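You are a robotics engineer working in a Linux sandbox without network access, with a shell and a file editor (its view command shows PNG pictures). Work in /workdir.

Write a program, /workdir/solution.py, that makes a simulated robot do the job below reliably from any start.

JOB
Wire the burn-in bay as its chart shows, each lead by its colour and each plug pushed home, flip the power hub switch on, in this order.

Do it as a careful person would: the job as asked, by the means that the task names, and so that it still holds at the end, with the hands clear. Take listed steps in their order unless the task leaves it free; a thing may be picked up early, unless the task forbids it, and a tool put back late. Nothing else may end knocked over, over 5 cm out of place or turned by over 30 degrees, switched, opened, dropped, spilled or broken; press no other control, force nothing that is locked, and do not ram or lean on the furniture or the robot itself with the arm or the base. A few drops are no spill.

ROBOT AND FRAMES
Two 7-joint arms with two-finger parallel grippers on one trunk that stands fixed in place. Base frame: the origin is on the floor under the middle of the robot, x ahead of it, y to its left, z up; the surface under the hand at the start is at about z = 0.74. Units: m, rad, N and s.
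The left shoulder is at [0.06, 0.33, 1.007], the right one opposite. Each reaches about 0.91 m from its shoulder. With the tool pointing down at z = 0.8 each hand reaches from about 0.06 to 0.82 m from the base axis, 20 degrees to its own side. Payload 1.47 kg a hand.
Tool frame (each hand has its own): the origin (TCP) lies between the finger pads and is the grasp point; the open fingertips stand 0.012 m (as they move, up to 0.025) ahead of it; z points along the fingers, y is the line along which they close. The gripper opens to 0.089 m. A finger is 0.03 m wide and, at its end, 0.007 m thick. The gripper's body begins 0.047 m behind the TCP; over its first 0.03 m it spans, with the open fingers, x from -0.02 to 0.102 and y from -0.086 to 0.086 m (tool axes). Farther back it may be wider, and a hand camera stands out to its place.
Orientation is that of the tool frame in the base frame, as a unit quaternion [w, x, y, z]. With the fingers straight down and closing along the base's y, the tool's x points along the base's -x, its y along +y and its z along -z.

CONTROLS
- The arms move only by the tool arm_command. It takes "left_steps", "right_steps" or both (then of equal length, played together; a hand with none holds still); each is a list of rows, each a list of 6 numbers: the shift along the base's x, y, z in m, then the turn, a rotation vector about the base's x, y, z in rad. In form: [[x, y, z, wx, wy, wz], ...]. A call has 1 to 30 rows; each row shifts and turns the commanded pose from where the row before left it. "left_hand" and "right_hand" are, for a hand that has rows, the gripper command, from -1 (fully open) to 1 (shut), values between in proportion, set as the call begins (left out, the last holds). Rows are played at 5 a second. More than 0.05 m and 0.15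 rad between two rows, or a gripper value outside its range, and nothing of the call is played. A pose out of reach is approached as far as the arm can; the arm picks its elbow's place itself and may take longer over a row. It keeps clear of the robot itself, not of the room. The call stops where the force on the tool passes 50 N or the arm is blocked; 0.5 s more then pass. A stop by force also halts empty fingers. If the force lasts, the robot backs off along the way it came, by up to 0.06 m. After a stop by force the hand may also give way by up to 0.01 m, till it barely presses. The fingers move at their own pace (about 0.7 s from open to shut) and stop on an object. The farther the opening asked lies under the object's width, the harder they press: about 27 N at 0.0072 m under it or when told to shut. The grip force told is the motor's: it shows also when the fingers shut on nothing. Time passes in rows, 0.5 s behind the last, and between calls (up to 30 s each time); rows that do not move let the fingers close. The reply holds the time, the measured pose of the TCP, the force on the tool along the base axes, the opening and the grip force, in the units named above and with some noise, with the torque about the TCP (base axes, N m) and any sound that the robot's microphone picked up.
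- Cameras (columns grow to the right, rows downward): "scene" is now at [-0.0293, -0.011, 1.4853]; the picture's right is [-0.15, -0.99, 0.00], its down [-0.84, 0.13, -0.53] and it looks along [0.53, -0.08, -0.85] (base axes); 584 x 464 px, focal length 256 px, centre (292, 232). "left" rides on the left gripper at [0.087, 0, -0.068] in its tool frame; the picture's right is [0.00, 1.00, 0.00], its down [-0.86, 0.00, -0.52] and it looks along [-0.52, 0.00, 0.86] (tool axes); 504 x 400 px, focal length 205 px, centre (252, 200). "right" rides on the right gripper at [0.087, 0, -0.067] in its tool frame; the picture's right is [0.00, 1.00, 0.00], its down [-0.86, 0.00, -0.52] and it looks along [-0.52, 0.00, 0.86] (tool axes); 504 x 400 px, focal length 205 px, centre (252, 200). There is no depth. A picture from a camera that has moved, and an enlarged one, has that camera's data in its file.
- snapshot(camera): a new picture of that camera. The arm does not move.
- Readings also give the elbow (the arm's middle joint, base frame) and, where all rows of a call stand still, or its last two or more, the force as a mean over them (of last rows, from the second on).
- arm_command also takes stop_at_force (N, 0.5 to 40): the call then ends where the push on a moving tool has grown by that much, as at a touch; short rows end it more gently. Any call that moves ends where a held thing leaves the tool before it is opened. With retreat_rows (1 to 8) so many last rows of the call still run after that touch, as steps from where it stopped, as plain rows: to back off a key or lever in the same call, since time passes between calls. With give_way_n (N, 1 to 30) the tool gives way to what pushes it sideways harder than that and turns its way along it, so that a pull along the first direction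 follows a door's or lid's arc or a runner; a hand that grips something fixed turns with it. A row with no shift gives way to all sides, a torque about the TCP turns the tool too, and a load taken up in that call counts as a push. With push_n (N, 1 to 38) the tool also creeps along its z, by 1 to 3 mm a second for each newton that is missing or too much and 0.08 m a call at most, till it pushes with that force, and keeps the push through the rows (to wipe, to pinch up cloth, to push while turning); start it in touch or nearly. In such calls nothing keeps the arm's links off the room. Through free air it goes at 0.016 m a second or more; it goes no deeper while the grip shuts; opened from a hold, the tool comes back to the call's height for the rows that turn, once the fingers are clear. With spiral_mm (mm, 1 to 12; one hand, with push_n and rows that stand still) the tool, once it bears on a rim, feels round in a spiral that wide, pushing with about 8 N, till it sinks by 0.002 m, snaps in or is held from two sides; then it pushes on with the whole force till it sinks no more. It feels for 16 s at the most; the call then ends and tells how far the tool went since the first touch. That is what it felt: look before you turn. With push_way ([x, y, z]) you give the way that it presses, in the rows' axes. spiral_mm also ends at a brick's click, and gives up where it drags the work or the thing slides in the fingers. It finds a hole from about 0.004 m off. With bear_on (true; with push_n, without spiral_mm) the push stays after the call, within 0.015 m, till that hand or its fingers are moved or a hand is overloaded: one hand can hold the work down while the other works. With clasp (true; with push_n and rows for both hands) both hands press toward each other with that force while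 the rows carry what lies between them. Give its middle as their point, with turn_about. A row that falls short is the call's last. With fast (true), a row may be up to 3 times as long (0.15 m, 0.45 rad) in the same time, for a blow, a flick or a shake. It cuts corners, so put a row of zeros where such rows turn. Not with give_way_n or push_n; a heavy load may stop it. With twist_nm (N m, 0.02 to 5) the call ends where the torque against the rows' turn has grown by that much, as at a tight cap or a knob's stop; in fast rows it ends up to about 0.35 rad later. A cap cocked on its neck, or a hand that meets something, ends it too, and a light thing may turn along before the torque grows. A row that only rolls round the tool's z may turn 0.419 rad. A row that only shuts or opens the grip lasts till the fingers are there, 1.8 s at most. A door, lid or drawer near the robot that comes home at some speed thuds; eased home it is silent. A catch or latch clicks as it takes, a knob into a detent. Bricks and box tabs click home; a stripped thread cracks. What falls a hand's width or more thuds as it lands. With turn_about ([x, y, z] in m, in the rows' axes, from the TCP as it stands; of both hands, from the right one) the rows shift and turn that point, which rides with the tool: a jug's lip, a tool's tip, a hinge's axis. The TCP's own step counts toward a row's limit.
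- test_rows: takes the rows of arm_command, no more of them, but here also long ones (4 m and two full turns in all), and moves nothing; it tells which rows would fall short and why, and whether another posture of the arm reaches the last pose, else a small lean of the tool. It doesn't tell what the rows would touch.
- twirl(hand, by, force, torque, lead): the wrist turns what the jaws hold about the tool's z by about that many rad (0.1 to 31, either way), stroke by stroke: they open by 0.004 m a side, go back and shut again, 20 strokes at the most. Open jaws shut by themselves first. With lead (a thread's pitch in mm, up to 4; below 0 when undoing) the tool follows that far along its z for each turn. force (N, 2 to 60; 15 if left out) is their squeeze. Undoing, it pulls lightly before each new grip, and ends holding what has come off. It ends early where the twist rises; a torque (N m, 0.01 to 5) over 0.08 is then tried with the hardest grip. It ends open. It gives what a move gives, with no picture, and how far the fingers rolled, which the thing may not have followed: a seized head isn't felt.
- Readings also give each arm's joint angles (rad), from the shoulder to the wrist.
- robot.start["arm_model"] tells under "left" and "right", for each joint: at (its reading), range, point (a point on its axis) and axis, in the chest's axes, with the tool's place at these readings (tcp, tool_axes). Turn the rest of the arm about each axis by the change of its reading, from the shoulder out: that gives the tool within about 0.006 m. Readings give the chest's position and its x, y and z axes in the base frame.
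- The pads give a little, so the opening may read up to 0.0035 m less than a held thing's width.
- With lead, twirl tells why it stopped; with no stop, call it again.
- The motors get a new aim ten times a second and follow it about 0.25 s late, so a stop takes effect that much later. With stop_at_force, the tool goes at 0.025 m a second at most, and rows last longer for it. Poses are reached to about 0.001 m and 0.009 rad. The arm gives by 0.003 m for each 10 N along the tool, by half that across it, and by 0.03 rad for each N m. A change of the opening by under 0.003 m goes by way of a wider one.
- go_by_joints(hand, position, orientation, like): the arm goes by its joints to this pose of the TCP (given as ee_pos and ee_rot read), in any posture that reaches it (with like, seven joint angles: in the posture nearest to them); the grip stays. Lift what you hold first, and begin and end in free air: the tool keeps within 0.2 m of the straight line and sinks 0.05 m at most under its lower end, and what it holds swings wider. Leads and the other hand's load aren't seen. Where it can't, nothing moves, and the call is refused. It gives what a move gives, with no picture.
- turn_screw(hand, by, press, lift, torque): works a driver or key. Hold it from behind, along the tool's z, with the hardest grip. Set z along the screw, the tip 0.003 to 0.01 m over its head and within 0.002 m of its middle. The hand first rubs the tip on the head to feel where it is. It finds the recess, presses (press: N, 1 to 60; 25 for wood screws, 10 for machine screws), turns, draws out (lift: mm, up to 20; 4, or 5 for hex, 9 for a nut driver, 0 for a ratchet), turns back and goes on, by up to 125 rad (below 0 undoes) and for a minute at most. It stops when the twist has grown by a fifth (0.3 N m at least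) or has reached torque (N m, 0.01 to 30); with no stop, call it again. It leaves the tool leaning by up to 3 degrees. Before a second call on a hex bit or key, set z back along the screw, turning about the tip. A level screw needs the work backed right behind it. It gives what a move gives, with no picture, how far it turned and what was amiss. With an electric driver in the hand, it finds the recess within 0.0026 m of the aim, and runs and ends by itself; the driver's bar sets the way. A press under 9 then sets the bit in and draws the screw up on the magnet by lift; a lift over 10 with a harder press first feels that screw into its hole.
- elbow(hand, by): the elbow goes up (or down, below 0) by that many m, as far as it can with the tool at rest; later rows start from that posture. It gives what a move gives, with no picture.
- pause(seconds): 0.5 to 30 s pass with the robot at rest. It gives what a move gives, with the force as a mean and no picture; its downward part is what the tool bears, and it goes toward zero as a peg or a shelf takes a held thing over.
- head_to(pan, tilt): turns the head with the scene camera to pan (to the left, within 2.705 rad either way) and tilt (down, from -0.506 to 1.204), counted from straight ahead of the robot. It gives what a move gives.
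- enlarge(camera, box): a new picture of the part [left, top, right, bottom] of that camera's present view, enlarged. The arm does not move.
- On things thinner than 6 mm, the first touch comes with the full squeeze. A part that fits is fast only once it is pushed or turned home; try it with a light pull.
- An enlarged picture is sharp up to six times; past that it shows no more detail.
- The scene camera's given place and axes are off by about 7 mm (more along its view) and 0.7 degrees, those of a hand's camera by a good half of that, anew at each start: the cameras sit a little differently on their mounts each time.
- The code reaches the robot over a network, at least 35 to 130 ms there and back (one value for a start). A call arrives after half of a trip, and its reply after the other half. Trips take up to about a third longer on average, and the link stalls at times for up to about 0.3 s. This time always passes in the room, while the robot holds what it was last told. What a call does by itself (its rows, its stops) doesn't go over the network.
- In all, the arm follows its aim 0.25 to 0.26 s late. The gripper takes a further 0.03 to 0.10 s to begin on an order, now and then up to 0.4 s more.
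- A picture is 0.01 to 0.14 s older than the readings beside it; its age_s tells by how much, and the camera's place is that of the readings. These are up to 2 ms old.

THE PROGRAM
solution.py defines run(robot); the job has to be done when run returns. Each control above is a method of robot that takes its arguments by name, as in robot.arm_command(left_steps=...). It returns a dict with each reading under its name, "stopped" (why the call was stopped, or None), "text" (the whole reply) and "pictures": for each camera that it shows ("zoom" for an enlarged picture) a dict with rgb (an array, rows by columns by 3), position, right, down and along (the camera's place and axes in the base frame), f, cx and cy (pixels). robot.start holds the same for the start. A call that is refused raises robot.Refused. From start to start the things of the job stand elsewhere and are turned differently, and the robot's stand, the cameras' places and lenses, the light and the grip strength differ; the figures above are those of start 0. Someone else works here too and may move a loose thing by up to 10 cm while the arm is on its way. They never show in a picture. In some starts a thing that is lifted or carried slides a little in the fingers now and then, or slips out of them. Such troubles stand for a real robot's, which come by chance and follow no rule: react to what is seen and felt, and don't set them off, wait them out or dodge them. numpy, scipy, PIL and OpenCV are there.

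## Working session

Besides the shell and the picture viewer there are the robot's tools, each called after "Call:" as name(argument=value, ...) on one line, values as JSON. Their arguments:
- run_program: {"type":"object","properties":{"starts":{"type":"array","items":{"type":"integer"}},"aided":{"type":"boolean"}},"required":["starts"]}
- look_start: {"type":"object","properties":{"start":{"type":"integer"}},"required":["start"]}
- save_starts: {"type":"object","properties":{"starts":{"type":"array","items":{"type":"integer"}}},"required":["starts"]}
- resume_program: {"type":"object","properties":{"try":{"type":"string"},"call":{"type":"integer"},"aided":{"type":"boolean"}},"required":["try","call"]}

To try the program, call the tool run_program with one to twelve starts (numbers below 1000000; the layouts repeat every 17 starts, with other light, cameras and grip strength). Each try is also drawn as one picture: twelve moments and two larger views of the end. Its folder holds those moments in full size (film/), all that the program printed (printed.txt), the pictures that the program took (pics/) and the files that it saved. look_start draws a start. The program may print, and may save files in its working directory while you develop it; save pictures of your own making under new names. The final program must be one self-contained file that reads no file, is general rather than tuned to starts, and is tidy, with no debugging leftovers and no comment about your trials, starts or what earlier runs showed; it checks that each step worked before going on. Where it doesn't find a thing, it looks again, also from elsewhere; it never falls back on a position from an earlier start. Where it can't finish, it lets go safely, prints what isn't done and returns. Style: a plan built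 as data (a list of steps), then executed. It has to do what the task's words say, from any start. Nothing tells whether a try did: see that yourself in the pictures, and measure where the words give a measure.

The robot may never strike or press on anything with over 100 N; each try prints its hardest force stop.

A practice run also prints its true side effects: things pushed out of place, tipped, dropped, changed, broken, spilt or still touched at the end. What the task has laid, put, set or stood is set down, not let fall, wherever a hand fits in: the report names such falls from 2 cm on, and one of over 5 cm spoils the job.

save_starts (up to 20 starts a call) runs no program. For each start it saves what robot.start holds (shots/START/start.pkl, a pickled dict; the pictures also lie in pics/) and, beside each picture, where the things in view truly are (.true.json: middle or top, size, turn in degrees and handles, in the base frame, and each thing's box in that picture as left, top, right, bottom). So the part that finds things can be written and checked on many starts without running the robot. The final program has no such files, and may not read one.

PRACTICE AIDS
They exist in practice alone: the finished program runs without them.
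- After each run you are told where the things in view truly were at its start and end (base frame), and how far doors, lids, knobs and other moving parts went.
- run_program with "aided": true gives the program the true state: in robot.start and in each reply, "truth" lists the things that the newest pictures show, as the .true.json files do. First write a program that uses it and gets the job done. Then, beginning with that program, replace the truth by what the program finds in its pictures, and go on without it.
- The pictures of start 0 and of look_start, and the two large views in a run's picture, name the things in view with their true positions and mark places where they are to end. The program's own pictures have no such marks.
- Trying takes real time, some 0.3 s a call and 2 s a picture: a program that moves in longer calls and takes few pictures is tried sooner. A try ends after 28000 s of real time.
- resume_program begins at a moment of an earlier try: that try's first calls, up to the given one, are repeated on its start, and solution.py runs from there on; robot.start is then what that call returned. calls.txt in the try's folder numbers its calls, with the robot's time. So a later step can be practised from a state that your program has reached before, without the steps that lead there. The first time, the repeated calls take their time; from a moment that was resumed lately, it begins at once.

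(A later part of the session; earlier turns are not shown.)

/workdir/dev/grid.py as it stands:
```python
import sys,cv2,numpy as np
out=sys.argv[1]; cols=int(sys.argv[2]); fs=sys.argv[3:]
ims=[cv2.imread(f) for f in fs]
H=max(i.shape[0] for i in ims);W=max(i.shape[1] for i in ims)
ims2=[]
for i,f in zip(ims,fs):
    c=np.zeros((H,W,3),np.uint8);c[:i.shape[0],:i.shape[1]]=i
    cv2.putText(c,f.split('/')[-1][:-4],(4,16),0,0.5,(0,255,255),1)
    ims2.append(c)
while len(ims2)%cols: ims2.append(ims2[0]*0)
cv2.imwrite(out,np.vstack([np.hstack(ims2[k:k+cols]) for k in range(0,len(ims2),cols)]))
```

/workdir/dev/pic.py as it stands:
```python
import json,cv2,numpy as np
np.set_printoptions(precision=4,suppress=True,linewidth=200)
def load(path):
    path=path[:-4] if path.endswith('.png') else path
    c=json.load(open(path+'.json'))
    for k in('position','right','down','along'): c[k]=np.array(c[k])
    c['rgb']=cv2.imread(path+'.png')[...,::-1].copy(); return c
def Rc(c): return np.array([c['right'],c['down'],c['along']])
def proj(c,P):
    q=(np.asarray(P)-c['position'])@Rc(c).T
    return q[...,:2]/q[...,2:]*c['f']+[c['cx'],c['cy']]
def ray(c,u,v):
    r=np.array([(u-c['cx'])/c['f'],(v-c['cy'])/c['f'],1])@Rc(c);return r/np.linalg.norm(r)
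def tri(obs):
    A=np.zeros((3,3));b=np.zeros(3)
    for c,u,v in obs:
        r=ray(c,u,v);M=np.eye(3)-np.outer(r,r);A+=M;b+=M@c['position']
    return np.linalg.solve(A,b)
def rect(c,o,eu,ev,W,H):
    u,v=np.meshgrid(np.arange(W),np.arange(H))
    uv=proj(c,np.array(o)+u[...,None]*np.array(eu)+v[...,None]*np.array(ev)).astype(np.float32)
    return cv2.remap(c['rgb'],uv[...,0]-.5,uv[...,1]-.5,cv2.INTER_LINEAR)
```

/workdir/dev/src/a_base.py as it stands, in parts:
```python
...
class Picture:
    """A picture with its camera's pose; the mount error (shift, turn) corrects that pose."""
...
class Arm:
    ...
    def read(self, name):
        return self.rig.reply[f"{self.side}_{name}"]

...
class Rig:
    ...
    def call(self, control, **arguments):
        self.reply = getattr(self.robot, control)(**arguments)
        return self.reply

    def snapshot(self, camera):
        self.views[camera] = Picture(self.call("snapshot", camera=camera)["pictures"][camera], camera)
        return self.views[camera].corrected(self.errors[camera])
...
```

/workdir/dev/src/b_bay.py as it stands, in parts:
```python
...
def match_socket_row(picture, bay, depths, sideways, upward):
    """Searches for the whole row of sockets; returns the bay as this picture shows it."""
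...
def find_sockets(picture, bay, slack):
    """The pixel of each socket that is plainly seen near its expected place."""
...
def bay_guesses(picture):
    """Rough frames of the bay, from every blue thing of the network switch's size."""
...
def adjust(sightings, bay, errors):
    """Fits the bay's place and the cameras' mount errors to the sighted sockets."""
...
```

Call:
run_program(starts=[0,8,13], aided=true)

```text
start 0: the program crashed; ended at 58 s after 34 calls; force stops 0; side effects: none; picture: runs/006_start0/film.png
truly, at the start (base frame, m): purple usb lead middle [0.465, -0.007, 0.742]; purple plug middle [0.48, -0.102, 0.744], turned -159.0 degrees; purple plug middle [0.517, -0.088, 0.744], turned -159.0 degrees; yellow network lead middle [0.414, 0.165, 0.743]; yellow plug middle [0.327, 0.085, 0.746], turned 142.0 degrees; yellow plug middle [0.359, 0.061, 0.746], turned 142.0 degrees; green network lead middle [0.479, -0.382, 0.743]; green plug middle [0.434, -0.241, 0.746], turned 10.0 degrees; green plug middle [0.473, -0.234, 0.746], turned 10.0 degrees; red power lead middle [0.227, 0.099, 0.742]; red plug middle [0.243, -0.036, 0.746], turned -165.0 degrees; red plug middle [0.282, -0.025, 0.746], turned -165.0 degrees; orange power lead middle [0.294, -0.233, 0.743]; orange plug middle [0.269, -0.12, 0.746], turned 3.0 degrees; orange plug middle [0.309, -0.118, 0.746], turned 3.0 degrees; power hub switch middle [0.597, -0.172, 0.813], slid to 0.0 (shut 0.0, open 0.016)
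truly, at the end (base frame, m): purple usb lead middle [0.465, -0.007, 0.742]; purple plug middle [0.48, -0.102, 0.744], turned -159.0 degrees; purple plug middle [0.517, -0.088, 0.744], turned -159.0 degrees; yellow network lead middle [0.414, 0.165, 0.743]; yellow plug middle [0.327, 0.085, 0.746], turned 142.0 degrees; yellow plug middle [0.359, 0.061, 0.746], turned 142.0 degrees; green network lead middle [0.479, -0.382, 0.743]; green plug middle [0.434, -0.241, 0.746], turned 10.0 degrees; green plug middle [0.473, -0.234, 0.746], turned 10.0 degrees; red power lead middle [0.227, 0.099, 0.742]; red plug middle [0.243, -0.036, 0.746], turned -165.0 degrees; red plug middle [0.282, -0.025, 0.746], turned -165.0 degrees; orange power lead middle [0.294, -0.233, 0.743]; orange plug middle [0.269, -0.12, 0.746], turned 3.0 degrees; orange plug middle [0.309, -0.118, 0.746], turned 3.0 degrees; power hub switch middle [0.597, -0.172, 0.813], slid to 0.0 (shut 0.0, open 0.016)
truly, parts that move: power hub switch slides from 0 (shut) to 16 (open) mm: 0 at the start, 0 to 0 on the way, 0 at the end
guess [ 0.54129785 -0.19035236  0.778     ] -0.007256515324115752
9.3894415 [ 0.54130662 -0.18914447  0.77751997]
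right True [ 0.479 -0.208  0.9  ] [-0.178, -0.157, 0.421, 2.47, 0.328, 0.63, 2.347] [0.0653, -0.3124, 1.3018] None
right False [ 0.386 -0.213  0.828] [-0.178, -0.157, 0.421, 2.47, 0.328, 0.63, 2.347] [0.0653, -0.3124, 1.3018] None
right True [ 0.477 -0.191  0.9  ] [0.215, -0.108, 0.175, 2.417, -0.279, 0.689, -2.04] [0.0773, -0.3162, 1.3021] None
left True [0.478 0.087 0.899] [0.412, 0.051, 0.188, 2.236, -0.33, 0.749, -1.901] [0.1153, 0.2971, 1.2968] None
left True [0.392 0.116 0.827] [0.456, -0.103, 0.113, 2.704, -2.257, 0.279, 2.527] [0.0782, 0.3154, 1.3037] None
left True [0.483 0.104 0.899] [0.421, -0.012, 0.042, 2.339, 0.178, 0.595, 2.578] [0.1014, 0.308, 1.2997] None
True
Traceback (most recent call last):
  File "solution.py", line 514, in run
    rig.snapshot('left');print(rig.reply['right_ee_pos'],rig.reply['right_ee_rot'],R.gap)
                               ~~~~~~~~~^^^^^^^^^^^^^^^^
KeyError: 'right_ee_pos'

start 8: the program ran to its end; ended at 48 s after 29 calls; force stops 0; side effects: none; picture: runs/006_start8/film.png
truly, at the start (base frame, m): purple usb lead middle [0.582, 0.124, 0.742]; purple plug middle [0.521, 0.049, 0.744], turned 153.0 degrees; purple plug middle [0.556, 0.031, 0.744], turned 153.0 degrees; yellow network lead middle [0.505, 0.021, 0.743]; yellow plug middle [0.549, -0.054, 0.746], turned 178.0 degrees; yellow plug middle [0.589, -0.056, 0.746], turned 178.0 degrees; green network lead middle [0.605, -0.302, 0.742]; green plug middle [0.571, -0.168, 0.746], turned 23.0 degrees; green plug middle [0.608, -0.152, 0.746], turned 23.0 degrees; red power lead middle [0.374, 0.113, 0.743]; red plug middle [0.345, -0.02, 0.746], turned 177.0 degrees; red plug middle [0.385, -0.023, 0.746], turned 177.0 degrees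; orange power lead middle [0.418, -0.224, 0.743]; orange plug middle [0.36, -0.123, 0.746], turned 20.0 degrees; orange plug middle [0.397, -0.109, 0.746], turned 20.0 degrees; power hub switch middle [0.697, -0.172, 0.813], slid to 0.0 (shut 0.0, open 0.016)
truly, at the end (base frame, m): purple usb lead middle [0.582, 0.124, 0.742]; purple plug middle [0.521, 0.049, 0.744], turned 153.0 degrees; purple plug middle [0.556, 0.031, 0.744], turned 153.0 degrees; yellow network lead middle [0.505, 0.021, 0.743]; yellow plug middle [0.549, -0.054, 0.746], turned 178.0 degrees; yellow plug middle [0.589, -0.056, 0.746], turned 178.0 degrees; green network lead middle [0.605, -0.302, 0.742]; green plug middle [0.571, -0.168, 0.746], turned 23.0 degrees; green plug middle [0.608, -0.152, 0.746], turned 23.0 degrees; red power lead middle [0.374, 0.113, 0.743]; red plug middle [0.345, -0.02, 0.746], turned 177.0 degrees; red plug middle [0.385, -0.023, 0.746], turned 177.0 degrees; orange power lead middle [0.418, -0.224, 0.743]; orange plug middle [0.36, -0.123, 0.746], turned 20.0 degrees; orange plug middle [0.397, -0.109, 0.746], turned 20.0 degrees; power hub switch middle [0.697, -0.172, 0.813], slid to 0.0 (shut 0.0, open 0.016)
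truly, parts that move: power hub switch slides from 0 (shut) to 16 (open) mm: 0 at the start, 0 to 0 on the way, 0 at the end
guess [ 0.65014073 -0.16416195  0.778     ] -0.006457383744418621
8.70619 [ 0.65014073 -0.16416195  0.7792    ]
right True [ 0.587 -0.182  0.899] [0.145, 0.199, 0.098, 2.072, 0.175, 0.667, 2.463] [0.1662, -0.31, 1.2835] None
right True [ 0.496 -0.186  0.828] [0.525, 0.218, -0.01, 2.765, 0.45, -0.607, -0.093] [0.1572, -0.2716, 1.282] None
right True [ 0.585 -0.164  0.899] [0.321, 0.239, 0.047, 1.997, -0.295, 0.77, -2.063] [0.1745, -0.2901, 1.2792] None
left True [0.585 0.107 0.901] [0.452, 0.3, 0.01, 1.902, -0.281, 0.808, -2.033] [0.1809, 0.2716, 1.2703] None
left True [0.498 0.134 0.83 ] [0.656, 0.257, 0.017, 2.663, 0.658, -0.565, -0.206] [0.1579, 0.2542, 1.2759] None
left True [0.589 0.128 0.901] [0.361, 0.246, -0.03, 2.0, 0.204, 0.682, 2.496] [0.173, 0.2897, 1.2801] None

start 13: the program ran to its end; ended at 48 s after 29 calls; force stops 0; side effects: none; picture: runs/006_start13/film.png
truly, at the start (base frame, m): purple usb lead middle [0.503, 0.127, 0.742]; purple plug middle [0.528, 0.034, 0.744], turned -153.0 degrees; purple plug middle [0.564, 0.052, 0.744], turned -153.0 degrees; yellow network lead middle [0.518, 0.004, 0.743]; yellow plug middle [0.553, -0.044, 0.746], turned 153.0 degrees; yellow plug middle [0.589, -0.062, 0.746], turned 153.0 degrees; green network lead middle [0.499, -0.286, 0.743]; green plug middle [0.531, -0.142, 0.746], turned -20.0 degrees; green plug middle [0.569, -0.156, 0.746], turned -20.0 degrees; red power lead middle [0.303, 0.167, 0.736]; red plug middle [0.332, 0.034, 0.746], turned -157.0 degrees; red plug middle [0.369, 0.05, 0.746], turned -157.0 degrees; orange power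 lead middle [0.331, -0.168, 0.743]; orange plug middle [0.341, -0.052, 0.746], turned -15.0 degrees; orange plug middle [0.38, -0.062, 0.746], turned -15.0 degrees; power hub switch middle [0.697, -0.172, 0.813], slid to 0.0 (shut 0.0, open 0.016)
truly, at the end (base frame, m): purple usb lead middle [0.503, 0.127, 0.742]; purple plug middle [0.528, 0.034, 0.744], turned -153.0 degrees; purple plug middle [0.564, 0.052, 0.744], turned -153.0 degrees; yellow network lead middle [0.518, 0.004, 0.743]; yellow plug middle [0.553, -0.044, 0.746], turned 153.0 degrees; yellow plug middle [0.589, -0.062, 0.746], turned 153.0 degrees; green network lead middle [0.499, -0.286, 0.743]; green plug middle [0.531, -0.142, 0.746], turned -20.0 degrees; green plug middle [0.569, -0.156, 0.746], turned -20.0 degrees; red power lead middle [0.303, 0.167, 0.736]; red plug middle [0.332, 0.034, 0.746], turned -157.0 degrees; red plug middle [0.369, 0.05, 0.746], turned -157.0 degrees; orange power lead middle [0.331, -0.168, 0.743]; orange plug middle [0.341, -0.052, 0.746], turned -15.0 degrees; orange plug middle [0.38, -0.062, 0.746], turned -15.0 degrees; pencil middle [0.685, 0.355, 0.744], turned 8.0 degrees
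truly, parts that move: power hub switch slides from 0 (shut) to 16 (open) mm: 0 at the start, 0 to 0 on the way, 0 at the end
guess [ 0.66133931 -0.19763362  0.778     ] 0.009796760976314545
9.871072 [ 0.66130992 -0.19463376  0.7786    ]
right True [ 0.598 -0.213  0.899] [0.173, 0.209, 0.005, 2.054, 0.209, 0.677, 2.414] [0.1698, -0.3113, 1.2826] None
right True [ 0.506 -0.215  0.827] [0.443, 0.213, -0.038, 2.773, 0.347, -0.599, -0.066] [0.163, -0.2822, 1.2819] None
right True [ 0.597 -0.196  0.899] [0.281, 0.239, 0.021, 1.998, -0.281, 0.754, -2.107] [0.1785, -0.2982, 1.2822] None
left True [0.594 0.077 0.899] [0.473, 0.368, 0.035, 1.81, -0.297, 0.84, -2.002] [0.1973, 0.2599, 1.2616] None
left True [0.506 0.104 0.827] [0.703, 0.309, 0.019, 2.578, 0.717, -0.541, -0.25] [0.1645, 0.2372, 1.2703] None
left True [0.598 0.094 0.899] [0.372, 0.312, 0.016, 1.916, 0.164, 0.693, 2.557] [0.1887, 0.2793, 1.2684] None
```

```bash
cd /workdir; ls runs; cat runs/006*/printed.txt | cut -c1-200; cd runs/006*/pics;  python3 /workdir/dev/grid.py /workdir/dev/g.png 4 $(ls *.png | tail -n +4)
```

```text
002_start1
003_start0
004_start0
005_start0
006_start0
006_start13
006_start8
guess [ 0.54129785 -0.19035236  0.778     ] -0.007256515324115752
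9.3894415 [ 0.54130662 -0.18914447  0.77751997]
right True [ 0.479 -0.208  0.9  ] [-0.178, -0.157, 0.421, 2.47, 0.328, 0.63, 2.347] [0.0653, -0.3124, 1.3018] None
right False [ 0.386 -0.213  0.828] [-0.178, -0.157, 0.421, 2.47, 0.328, 0.63, 2.347] [0.0653, -0.3124, 1.3018] None
right True [ 0.477 -0.191  0.9  ] [0.215, -0.108, 0.175, 2.417, -0.279, 0.689, -2.04] [0.0773, -0.3162, 1.3021] None
left True [0.478 0.087 0.899] [0.412, 0.051, 0.188, 2.236, -0.33, 0.749, -1.901] [0.1153, 0.2971, 1.2968] None
left True [0.392 0.116 0.827] [0.456, -0.103, 0.113, 2.704, -2.257, 0.279, 2.527] [0.0782, 0.3154, 1.3037] None
left True [0.483 0.104 0.899] [0.421, -0.012, 0.042, 2.339, 0.178, 0.595, 2.578] [0.1014, 0.308, 1.2997] None
True
Traceback (most recent call last):
  File "solution.py", line 514, in run
    rig.snapshot('left');print(rig.reply['right_ee_pos'],rig.reply['right_ee_rot'],R.gap)
                               ~~~~~~~~~^^^^^^^^^^^^^^^^
KeyError: 'right_ee_pos'
guess [ 0.66133931 -0.19763362  0.778     ] 0.009796760976314545
9.871072 [ 0.66130992 -0.19463376  0.7786    ]
right True [ 0.598 -0.213  0.899] [0.173, 0.209, 0.005, 2.054, 0.209, 0.677, 2.414] [0.1698, -0.3113, 1.2826] None
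right True [ 0.506 -0.215  0.827] [0.443, 0.213, -0.038, 2.773, 0.347, -0.599, -0.066] [0.163, -0.2822, 1.2819] None
right True [ 0.597 -0.196  0.899] [0.281, 0.239, 0.021, 1.998, -0.281, 0.754, -2.107] [0.1785, -0.2982, 1.2822] None
left True [0.594 0.077 0.899] [0.473, 0.368, 0.035, 1.81, -0.297, 0.84, -2.002] [0.1973, 0.2599, 1.2616] None
left True [0.506 0.104 0.827] [0.703, 0.309, 0.019, 2.578, 0.717, -0.541, -0.25] [0.1645, 0.2372, 1.2703] None
left True [0.598 0.094 0.899] [0.372, 0.312, 0.016, 1.916, 0.164, 0.693, 2.557] [0.1887, 0.2793, 1.2684] None
guess [ 0.65014073 -0.16416195  0.778     ] -0.006457383744418621
8.70619 [ 0.65014073 -0.16416195  0.7792    ]
right True [ 0.587 -0.182  0.899] [0.145, 0.199, 0.098, 2.072, 0.175, 0.667, 2.463] [0.1662, -0.31, 1.2835] None
right True [ 0.496 -0.186  0.828] [0.525, 0.218, -0.01, 2.765, 0.45, -0.607, -0.093] [0.1572, -0.2716, 1.282] None
right True [ 0.585 -0.164  0.899] [0.321, 0.239, 0.047, 1.997, -0.295, 0.77, -2.063] [0.1745, -0.2901, 1.2792] None
left True [0.585 0.107 0.901] [0.452, 0.3, 0.01, 1.902, -0.281, 0.808, -2.033] [0.1809, 0.2716, 1.2703] None
left True [0.498 0.134 0.83 ] [0.656, 0.257, 0.017, 2.663, 0.658, -0.565, -0.206] [0.1579, 0.2542, 1.2759] None
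left True [0.589 0.128 0.901] [0.361, 0.246, -0.03, 2.0, 0.204, 0.682, 2.496] [0.173, 0.2897, 1.2801] Nonebash: cd: too many arguments
ls: cannot access '*.png': No such file or directory
Traceback (most recent call last):
  File "/workdir/dev/grid.py", line 4, in <module>
    H=max(i.shape[0] for i in ims);W=max(i.shape[1] for i in ims)
ValueError: max() iterable argument is empty
```

View /workdir/dev/g.png

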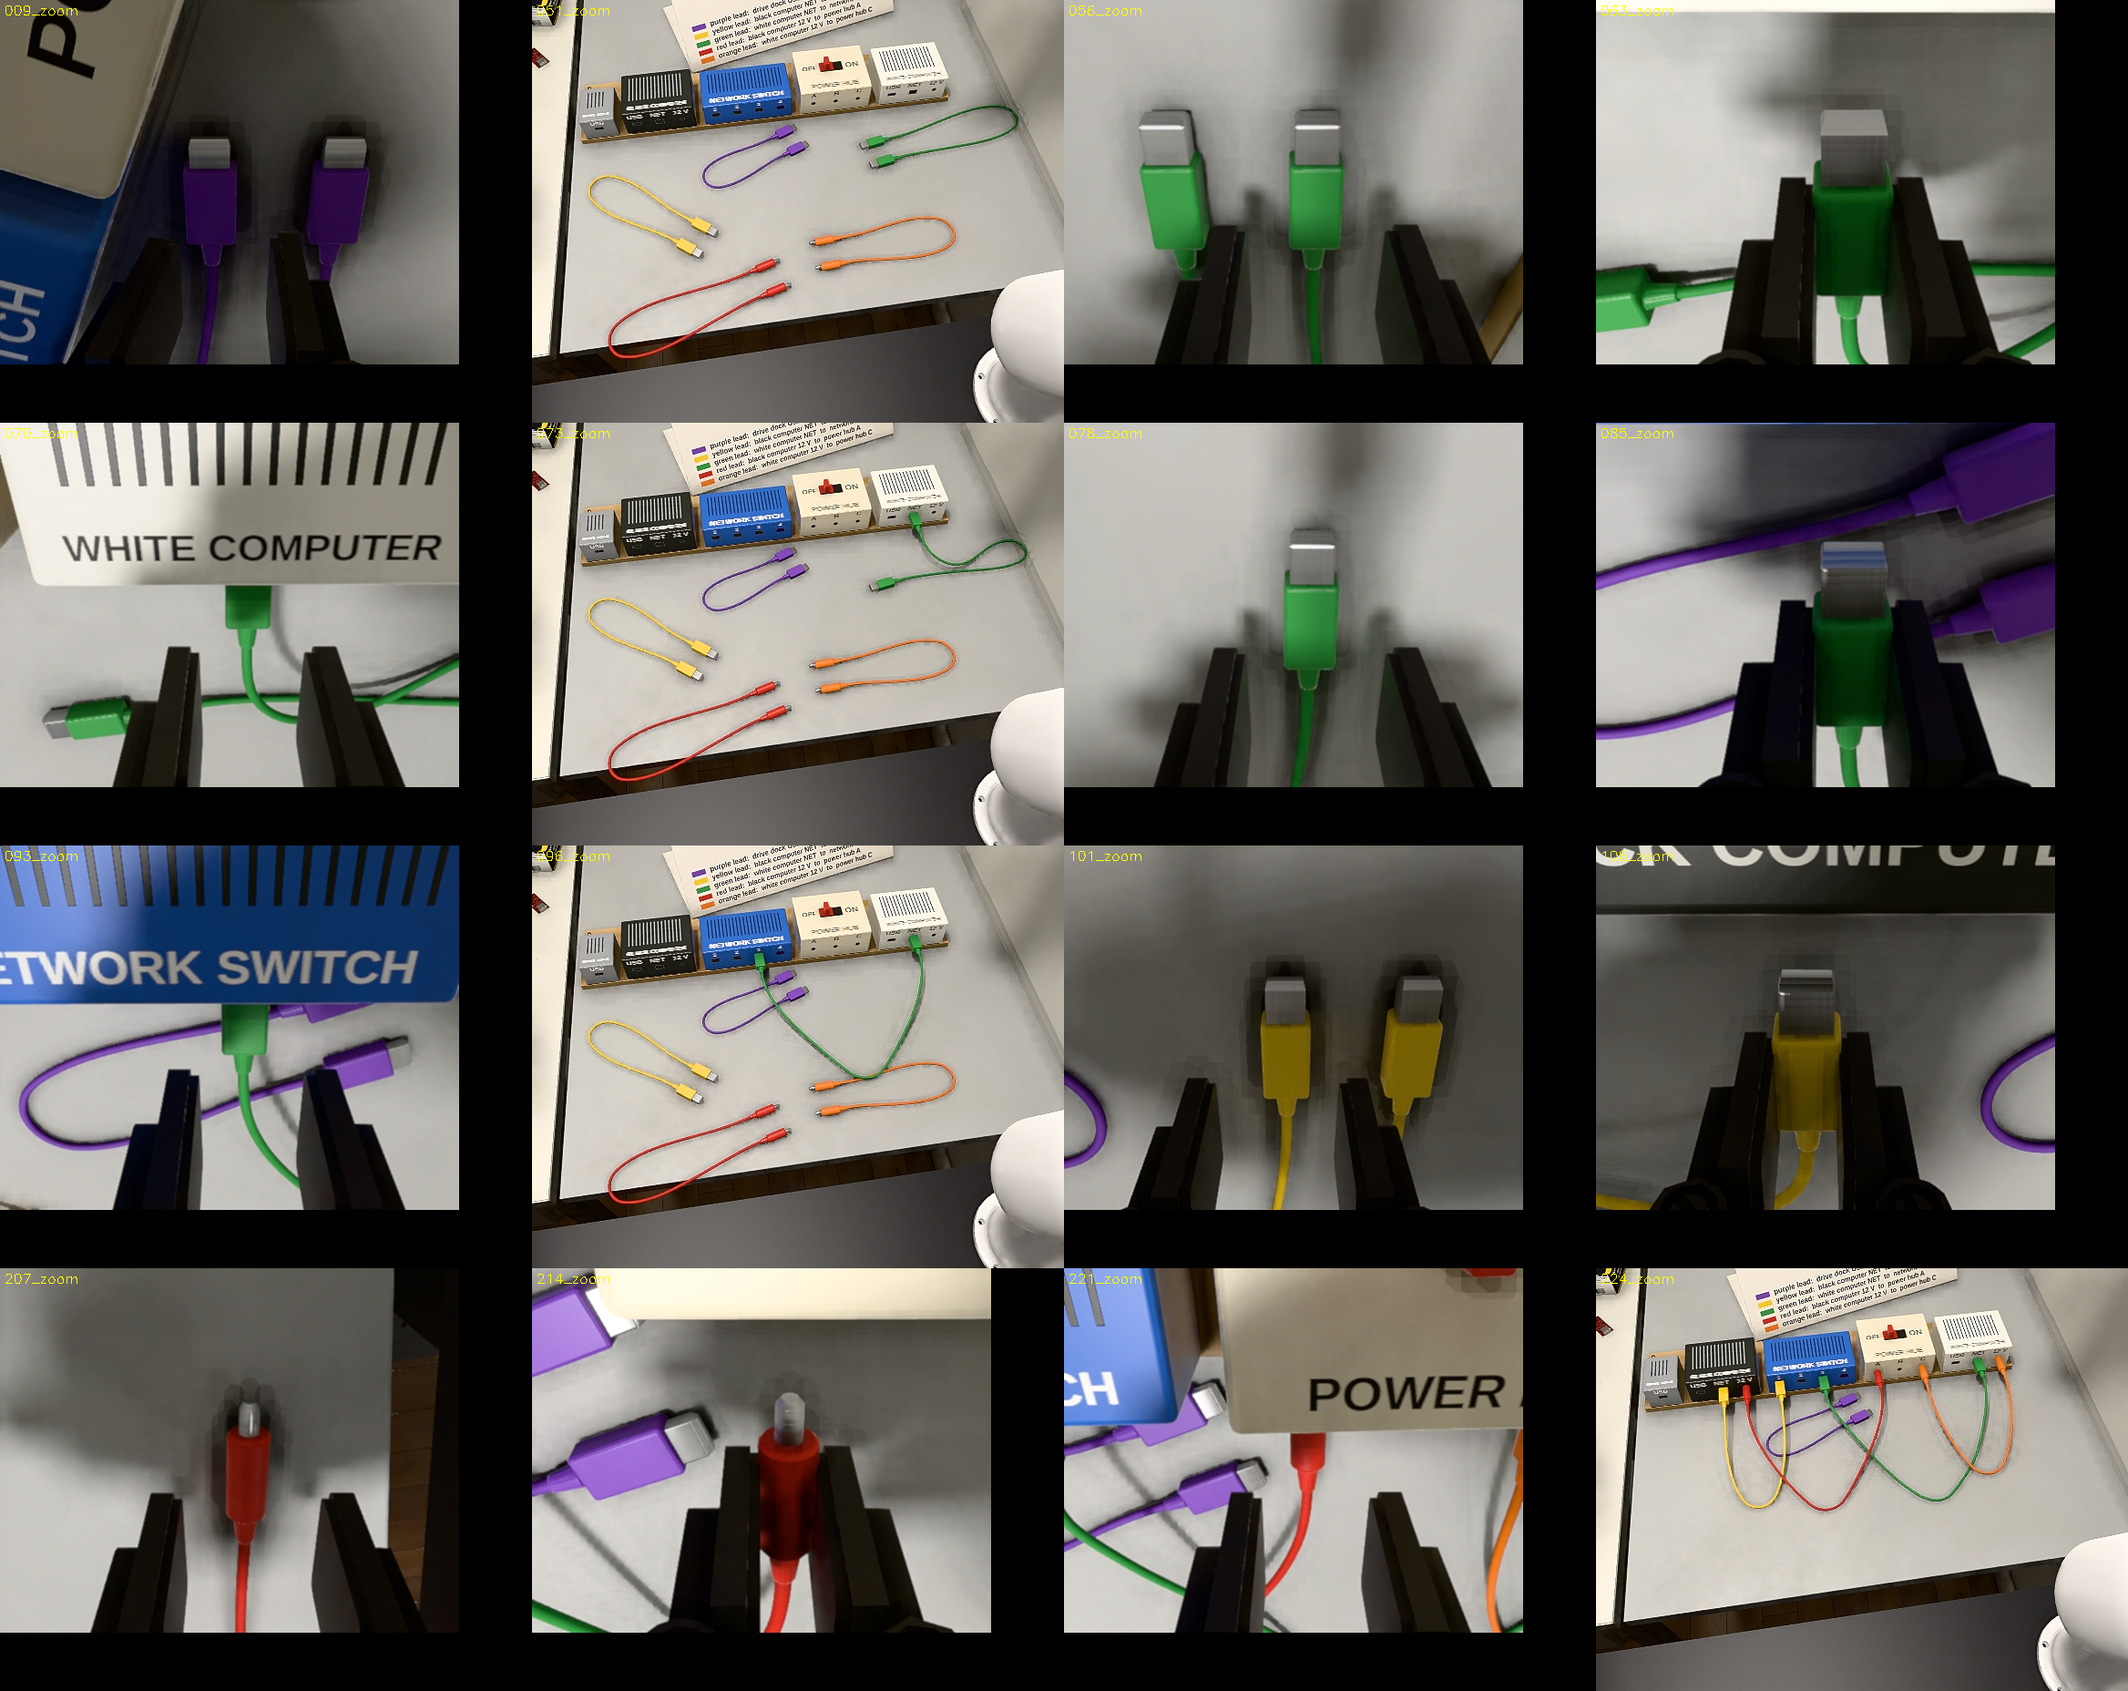

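```bash
cd /workdir; python3 - <<'E'
s=open('dev/src/a_base.py').read()
s=s.replace("""        self.reply = getattr(self.robot, control)(**arguments)
        return self.reply
""","""        reply = getattr(self.robot, control)(**arguments)
        if "left_ee_pos" in reply:
            self.reply = reply
        return reply
""")
open('dev/src/a_base.py','w').write(s)
E
cd runs/006_start0/pics; ls *.png | tr '\n' ' ';  python3 /workdir/dev/grid.py /workdir/dev/g.png 3 $(ls *.png | sed -n '6,8p;10,13p;14p') ../../006_start13/pics/$(ls ../../006_start13/pics/ | grep png | sed -n 6p); cat > /workdir/dev/t_cal.py <<'E'
import sys,glob,time;sys.path.insert(0,'/workdir/dev')
from pic import load
exec(''.join(open(f).read() for f in sorted(glob.glob('/workdir/dev/src/[ab]*.py'))))
np.set_printoptions(precision=4,suppress=True,linewidth=200)
for run in sys.argv[1:]:
    t0=time.time()
    fs=sorted(glob.glob(f'/workdir/runs/{run}/pics/*.png'))[3:]
    bay=next(bay_guesses(Picture(load(fs[0]),'scene')))
    row=Picture(load(fs[1]),'scene');sc,bay=match_socket_row(row,bay,[0],0.03,0.04)
    S=[(row,find_sockets(row,bay,0.003))];print(run,'scene',sc,len(S[0][1]))
    for f,side in zip(fs[4:10],['right']*3+['left']*3):
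        p=Picture(load(f),side)
        sc,b=match_socket_row(p,bay,np.arange(-0.036,0.037,0.006),0.04,0.05)
        fd=find_sockets(p,b,0.003);print(side,round(sc,2),b.origin,len(fd),[round(x[0][1],3).item() for x in fd]);S.append((p,fd))
    b,err,ms=adjust(S,bay,{k:np.zeros(6) for k in('left','right','scene')})
    print(b.origin,b.yaw,err,np.array(ms)*1000,time.time()-t0)
E
python3 /workdir/dev/t_cal.py 006_start0 006_start8 006_start13
```

```text
000_left.png 000_right.png 000_scene.png 005_scene.png 006_zoom.png 007_zoom.png 008_zoom.png 013_zoom.png 016_zoom.png 020_zoom.png 026_zoom.png 030_zoom.png 034_zoom.png 042_left.png 006_start0 scene 9.3894415 12
right 4.21 [ 0.5354 -0.1831  0.7792] 5 [0.094, 0.038, 0.0, -0.038, -0.097]
right 4.26 [ 0.5354 -0.1831  0.7792] 5 [0.094, 0.038, 0.0, -0.038, -0.097]
right 4.58 [ 0.5414 -0.1723  0.7773] 4 [0.038, 0.0, -0.038, -0.097]
left 2.59 [ 0.5473 -0.1838  0.7775] 5 [0.331, 0.294, 0.257, 0.202, 0.166]
left 3.5 [ 0.5474 -0.1761  0.77  ] 5 [0.331, 0.294, 0.257, 0.202, 0.166]
left 1.99 [ 0.5413 -0.1874  0.7769] 4 [0.331, 0.294, 0.257, 0.166]
[ 0.5446 -0.1807  0.7777] -0.0006035318520123182 {'left': array([ 0.0035,  0.002 , -0.0065,  0.0064,  0.0072, -0.    ]), 'right': array([-0.0054,  0.0055,  0.0083,  0.0014,  0.0029,  0.0022]), 'scene': array([-0.0048, -0.0003,  0.003 ,  0.002 , -0.005 , -0.0009])} [0.0689 0.0663 0.0436 0.1145 0.185  0.0629 0.2016] 23.975797653198242
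006_start8 scene 8.70619 13
right 4.21 [ 0.644  -0.1839  0.7816] 4 [0.094, 0.038, 0.0, -0.038]
right 4.68 [ 0.644  -0.1785  0.7798] 4 [0.094, 0.038, 0.0, -0.038]
right 4.07 [ 0.644  -0.1815  0.7792] 4 [0.094, 0.038, 0.0, -0.038]
left 3.53 [ 0.6501 -0.1744  0.7708] 6 [0.392, 0.331, 0.294, 0.257, 0.202, 0.166]
left 3.71 [ 0.644  -0.1803  0.7691] 5 [0.392, 0.331, 0.294, 0.257, 0.202]
left 3.02 [ 0.65   -0.1858  0.7739] 5 [0.392, 0.331, 0.294, 0.257, 0.202]
[ 0.6452 -0.1798  0.7781] 0.0014849504147270204 {'left': array([ 0.0001, -0.001 , -0.0127,  0.0003, -0.0046, -0.0025]), 'right': array([ 0.001 ,  0.001 ,  0.0019,  0.0064,  0.0066, -0.0095]), 'scene': array([ 0.0045, -0.0001,  0.0057, -0.0024,  0.0125, -0.0057])} [0.0502 0.2385 0.2678 0.1593 0.1472 0.1549 0.0805] 21.82850408554077
006_start13 scene 9.871072 13
right 4.36 [ 0.6431 -0.178   0.7719] 4 [0.038, 0.0, -0.038, -0.097]
right 5.11 [ 0.6492 -0.1815  0.7755] 4 [0.038, 0.0, -0.038, -0.097]
right 3.98 [ 0.6431 -0.178   0.7749] 4 [0.038, 0.0, -0.038, -0.097]
left 2.28 [ 0.6552 -0.1785  0.772 ] 5 [0.331, 0.294, 0.257, 0.202, 0.166]
left 2.61 [ 0.6492 -0.1792  0.7708] 5 [0.331, 0.294, 0.257, 0.202, 0.166]
left 2.45 [ 0.6492 -0.1846  0.7762] 5 [0.331, 0.294, 0.257, 0.202, 0.166]
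[ 0.6441 -0.1802  0.7781] -0.0020939885756974335 {'left': array([ 0.0018, -0.0004, -0.0038,  0.0048, -0.0028,  0.0055]), 'right': array([-0.0009,  0.0046, -0.0035,  0.0027, -0.0047,  0.0018]), 'scene': array([-0.0024,  0.0039, -0.0138, -0.0115, -0.0103,  0.0074])} [0.0606 0.089  0.1896 0.1533 0.1583 0.1091 0.1714] 24.499887943267822
```

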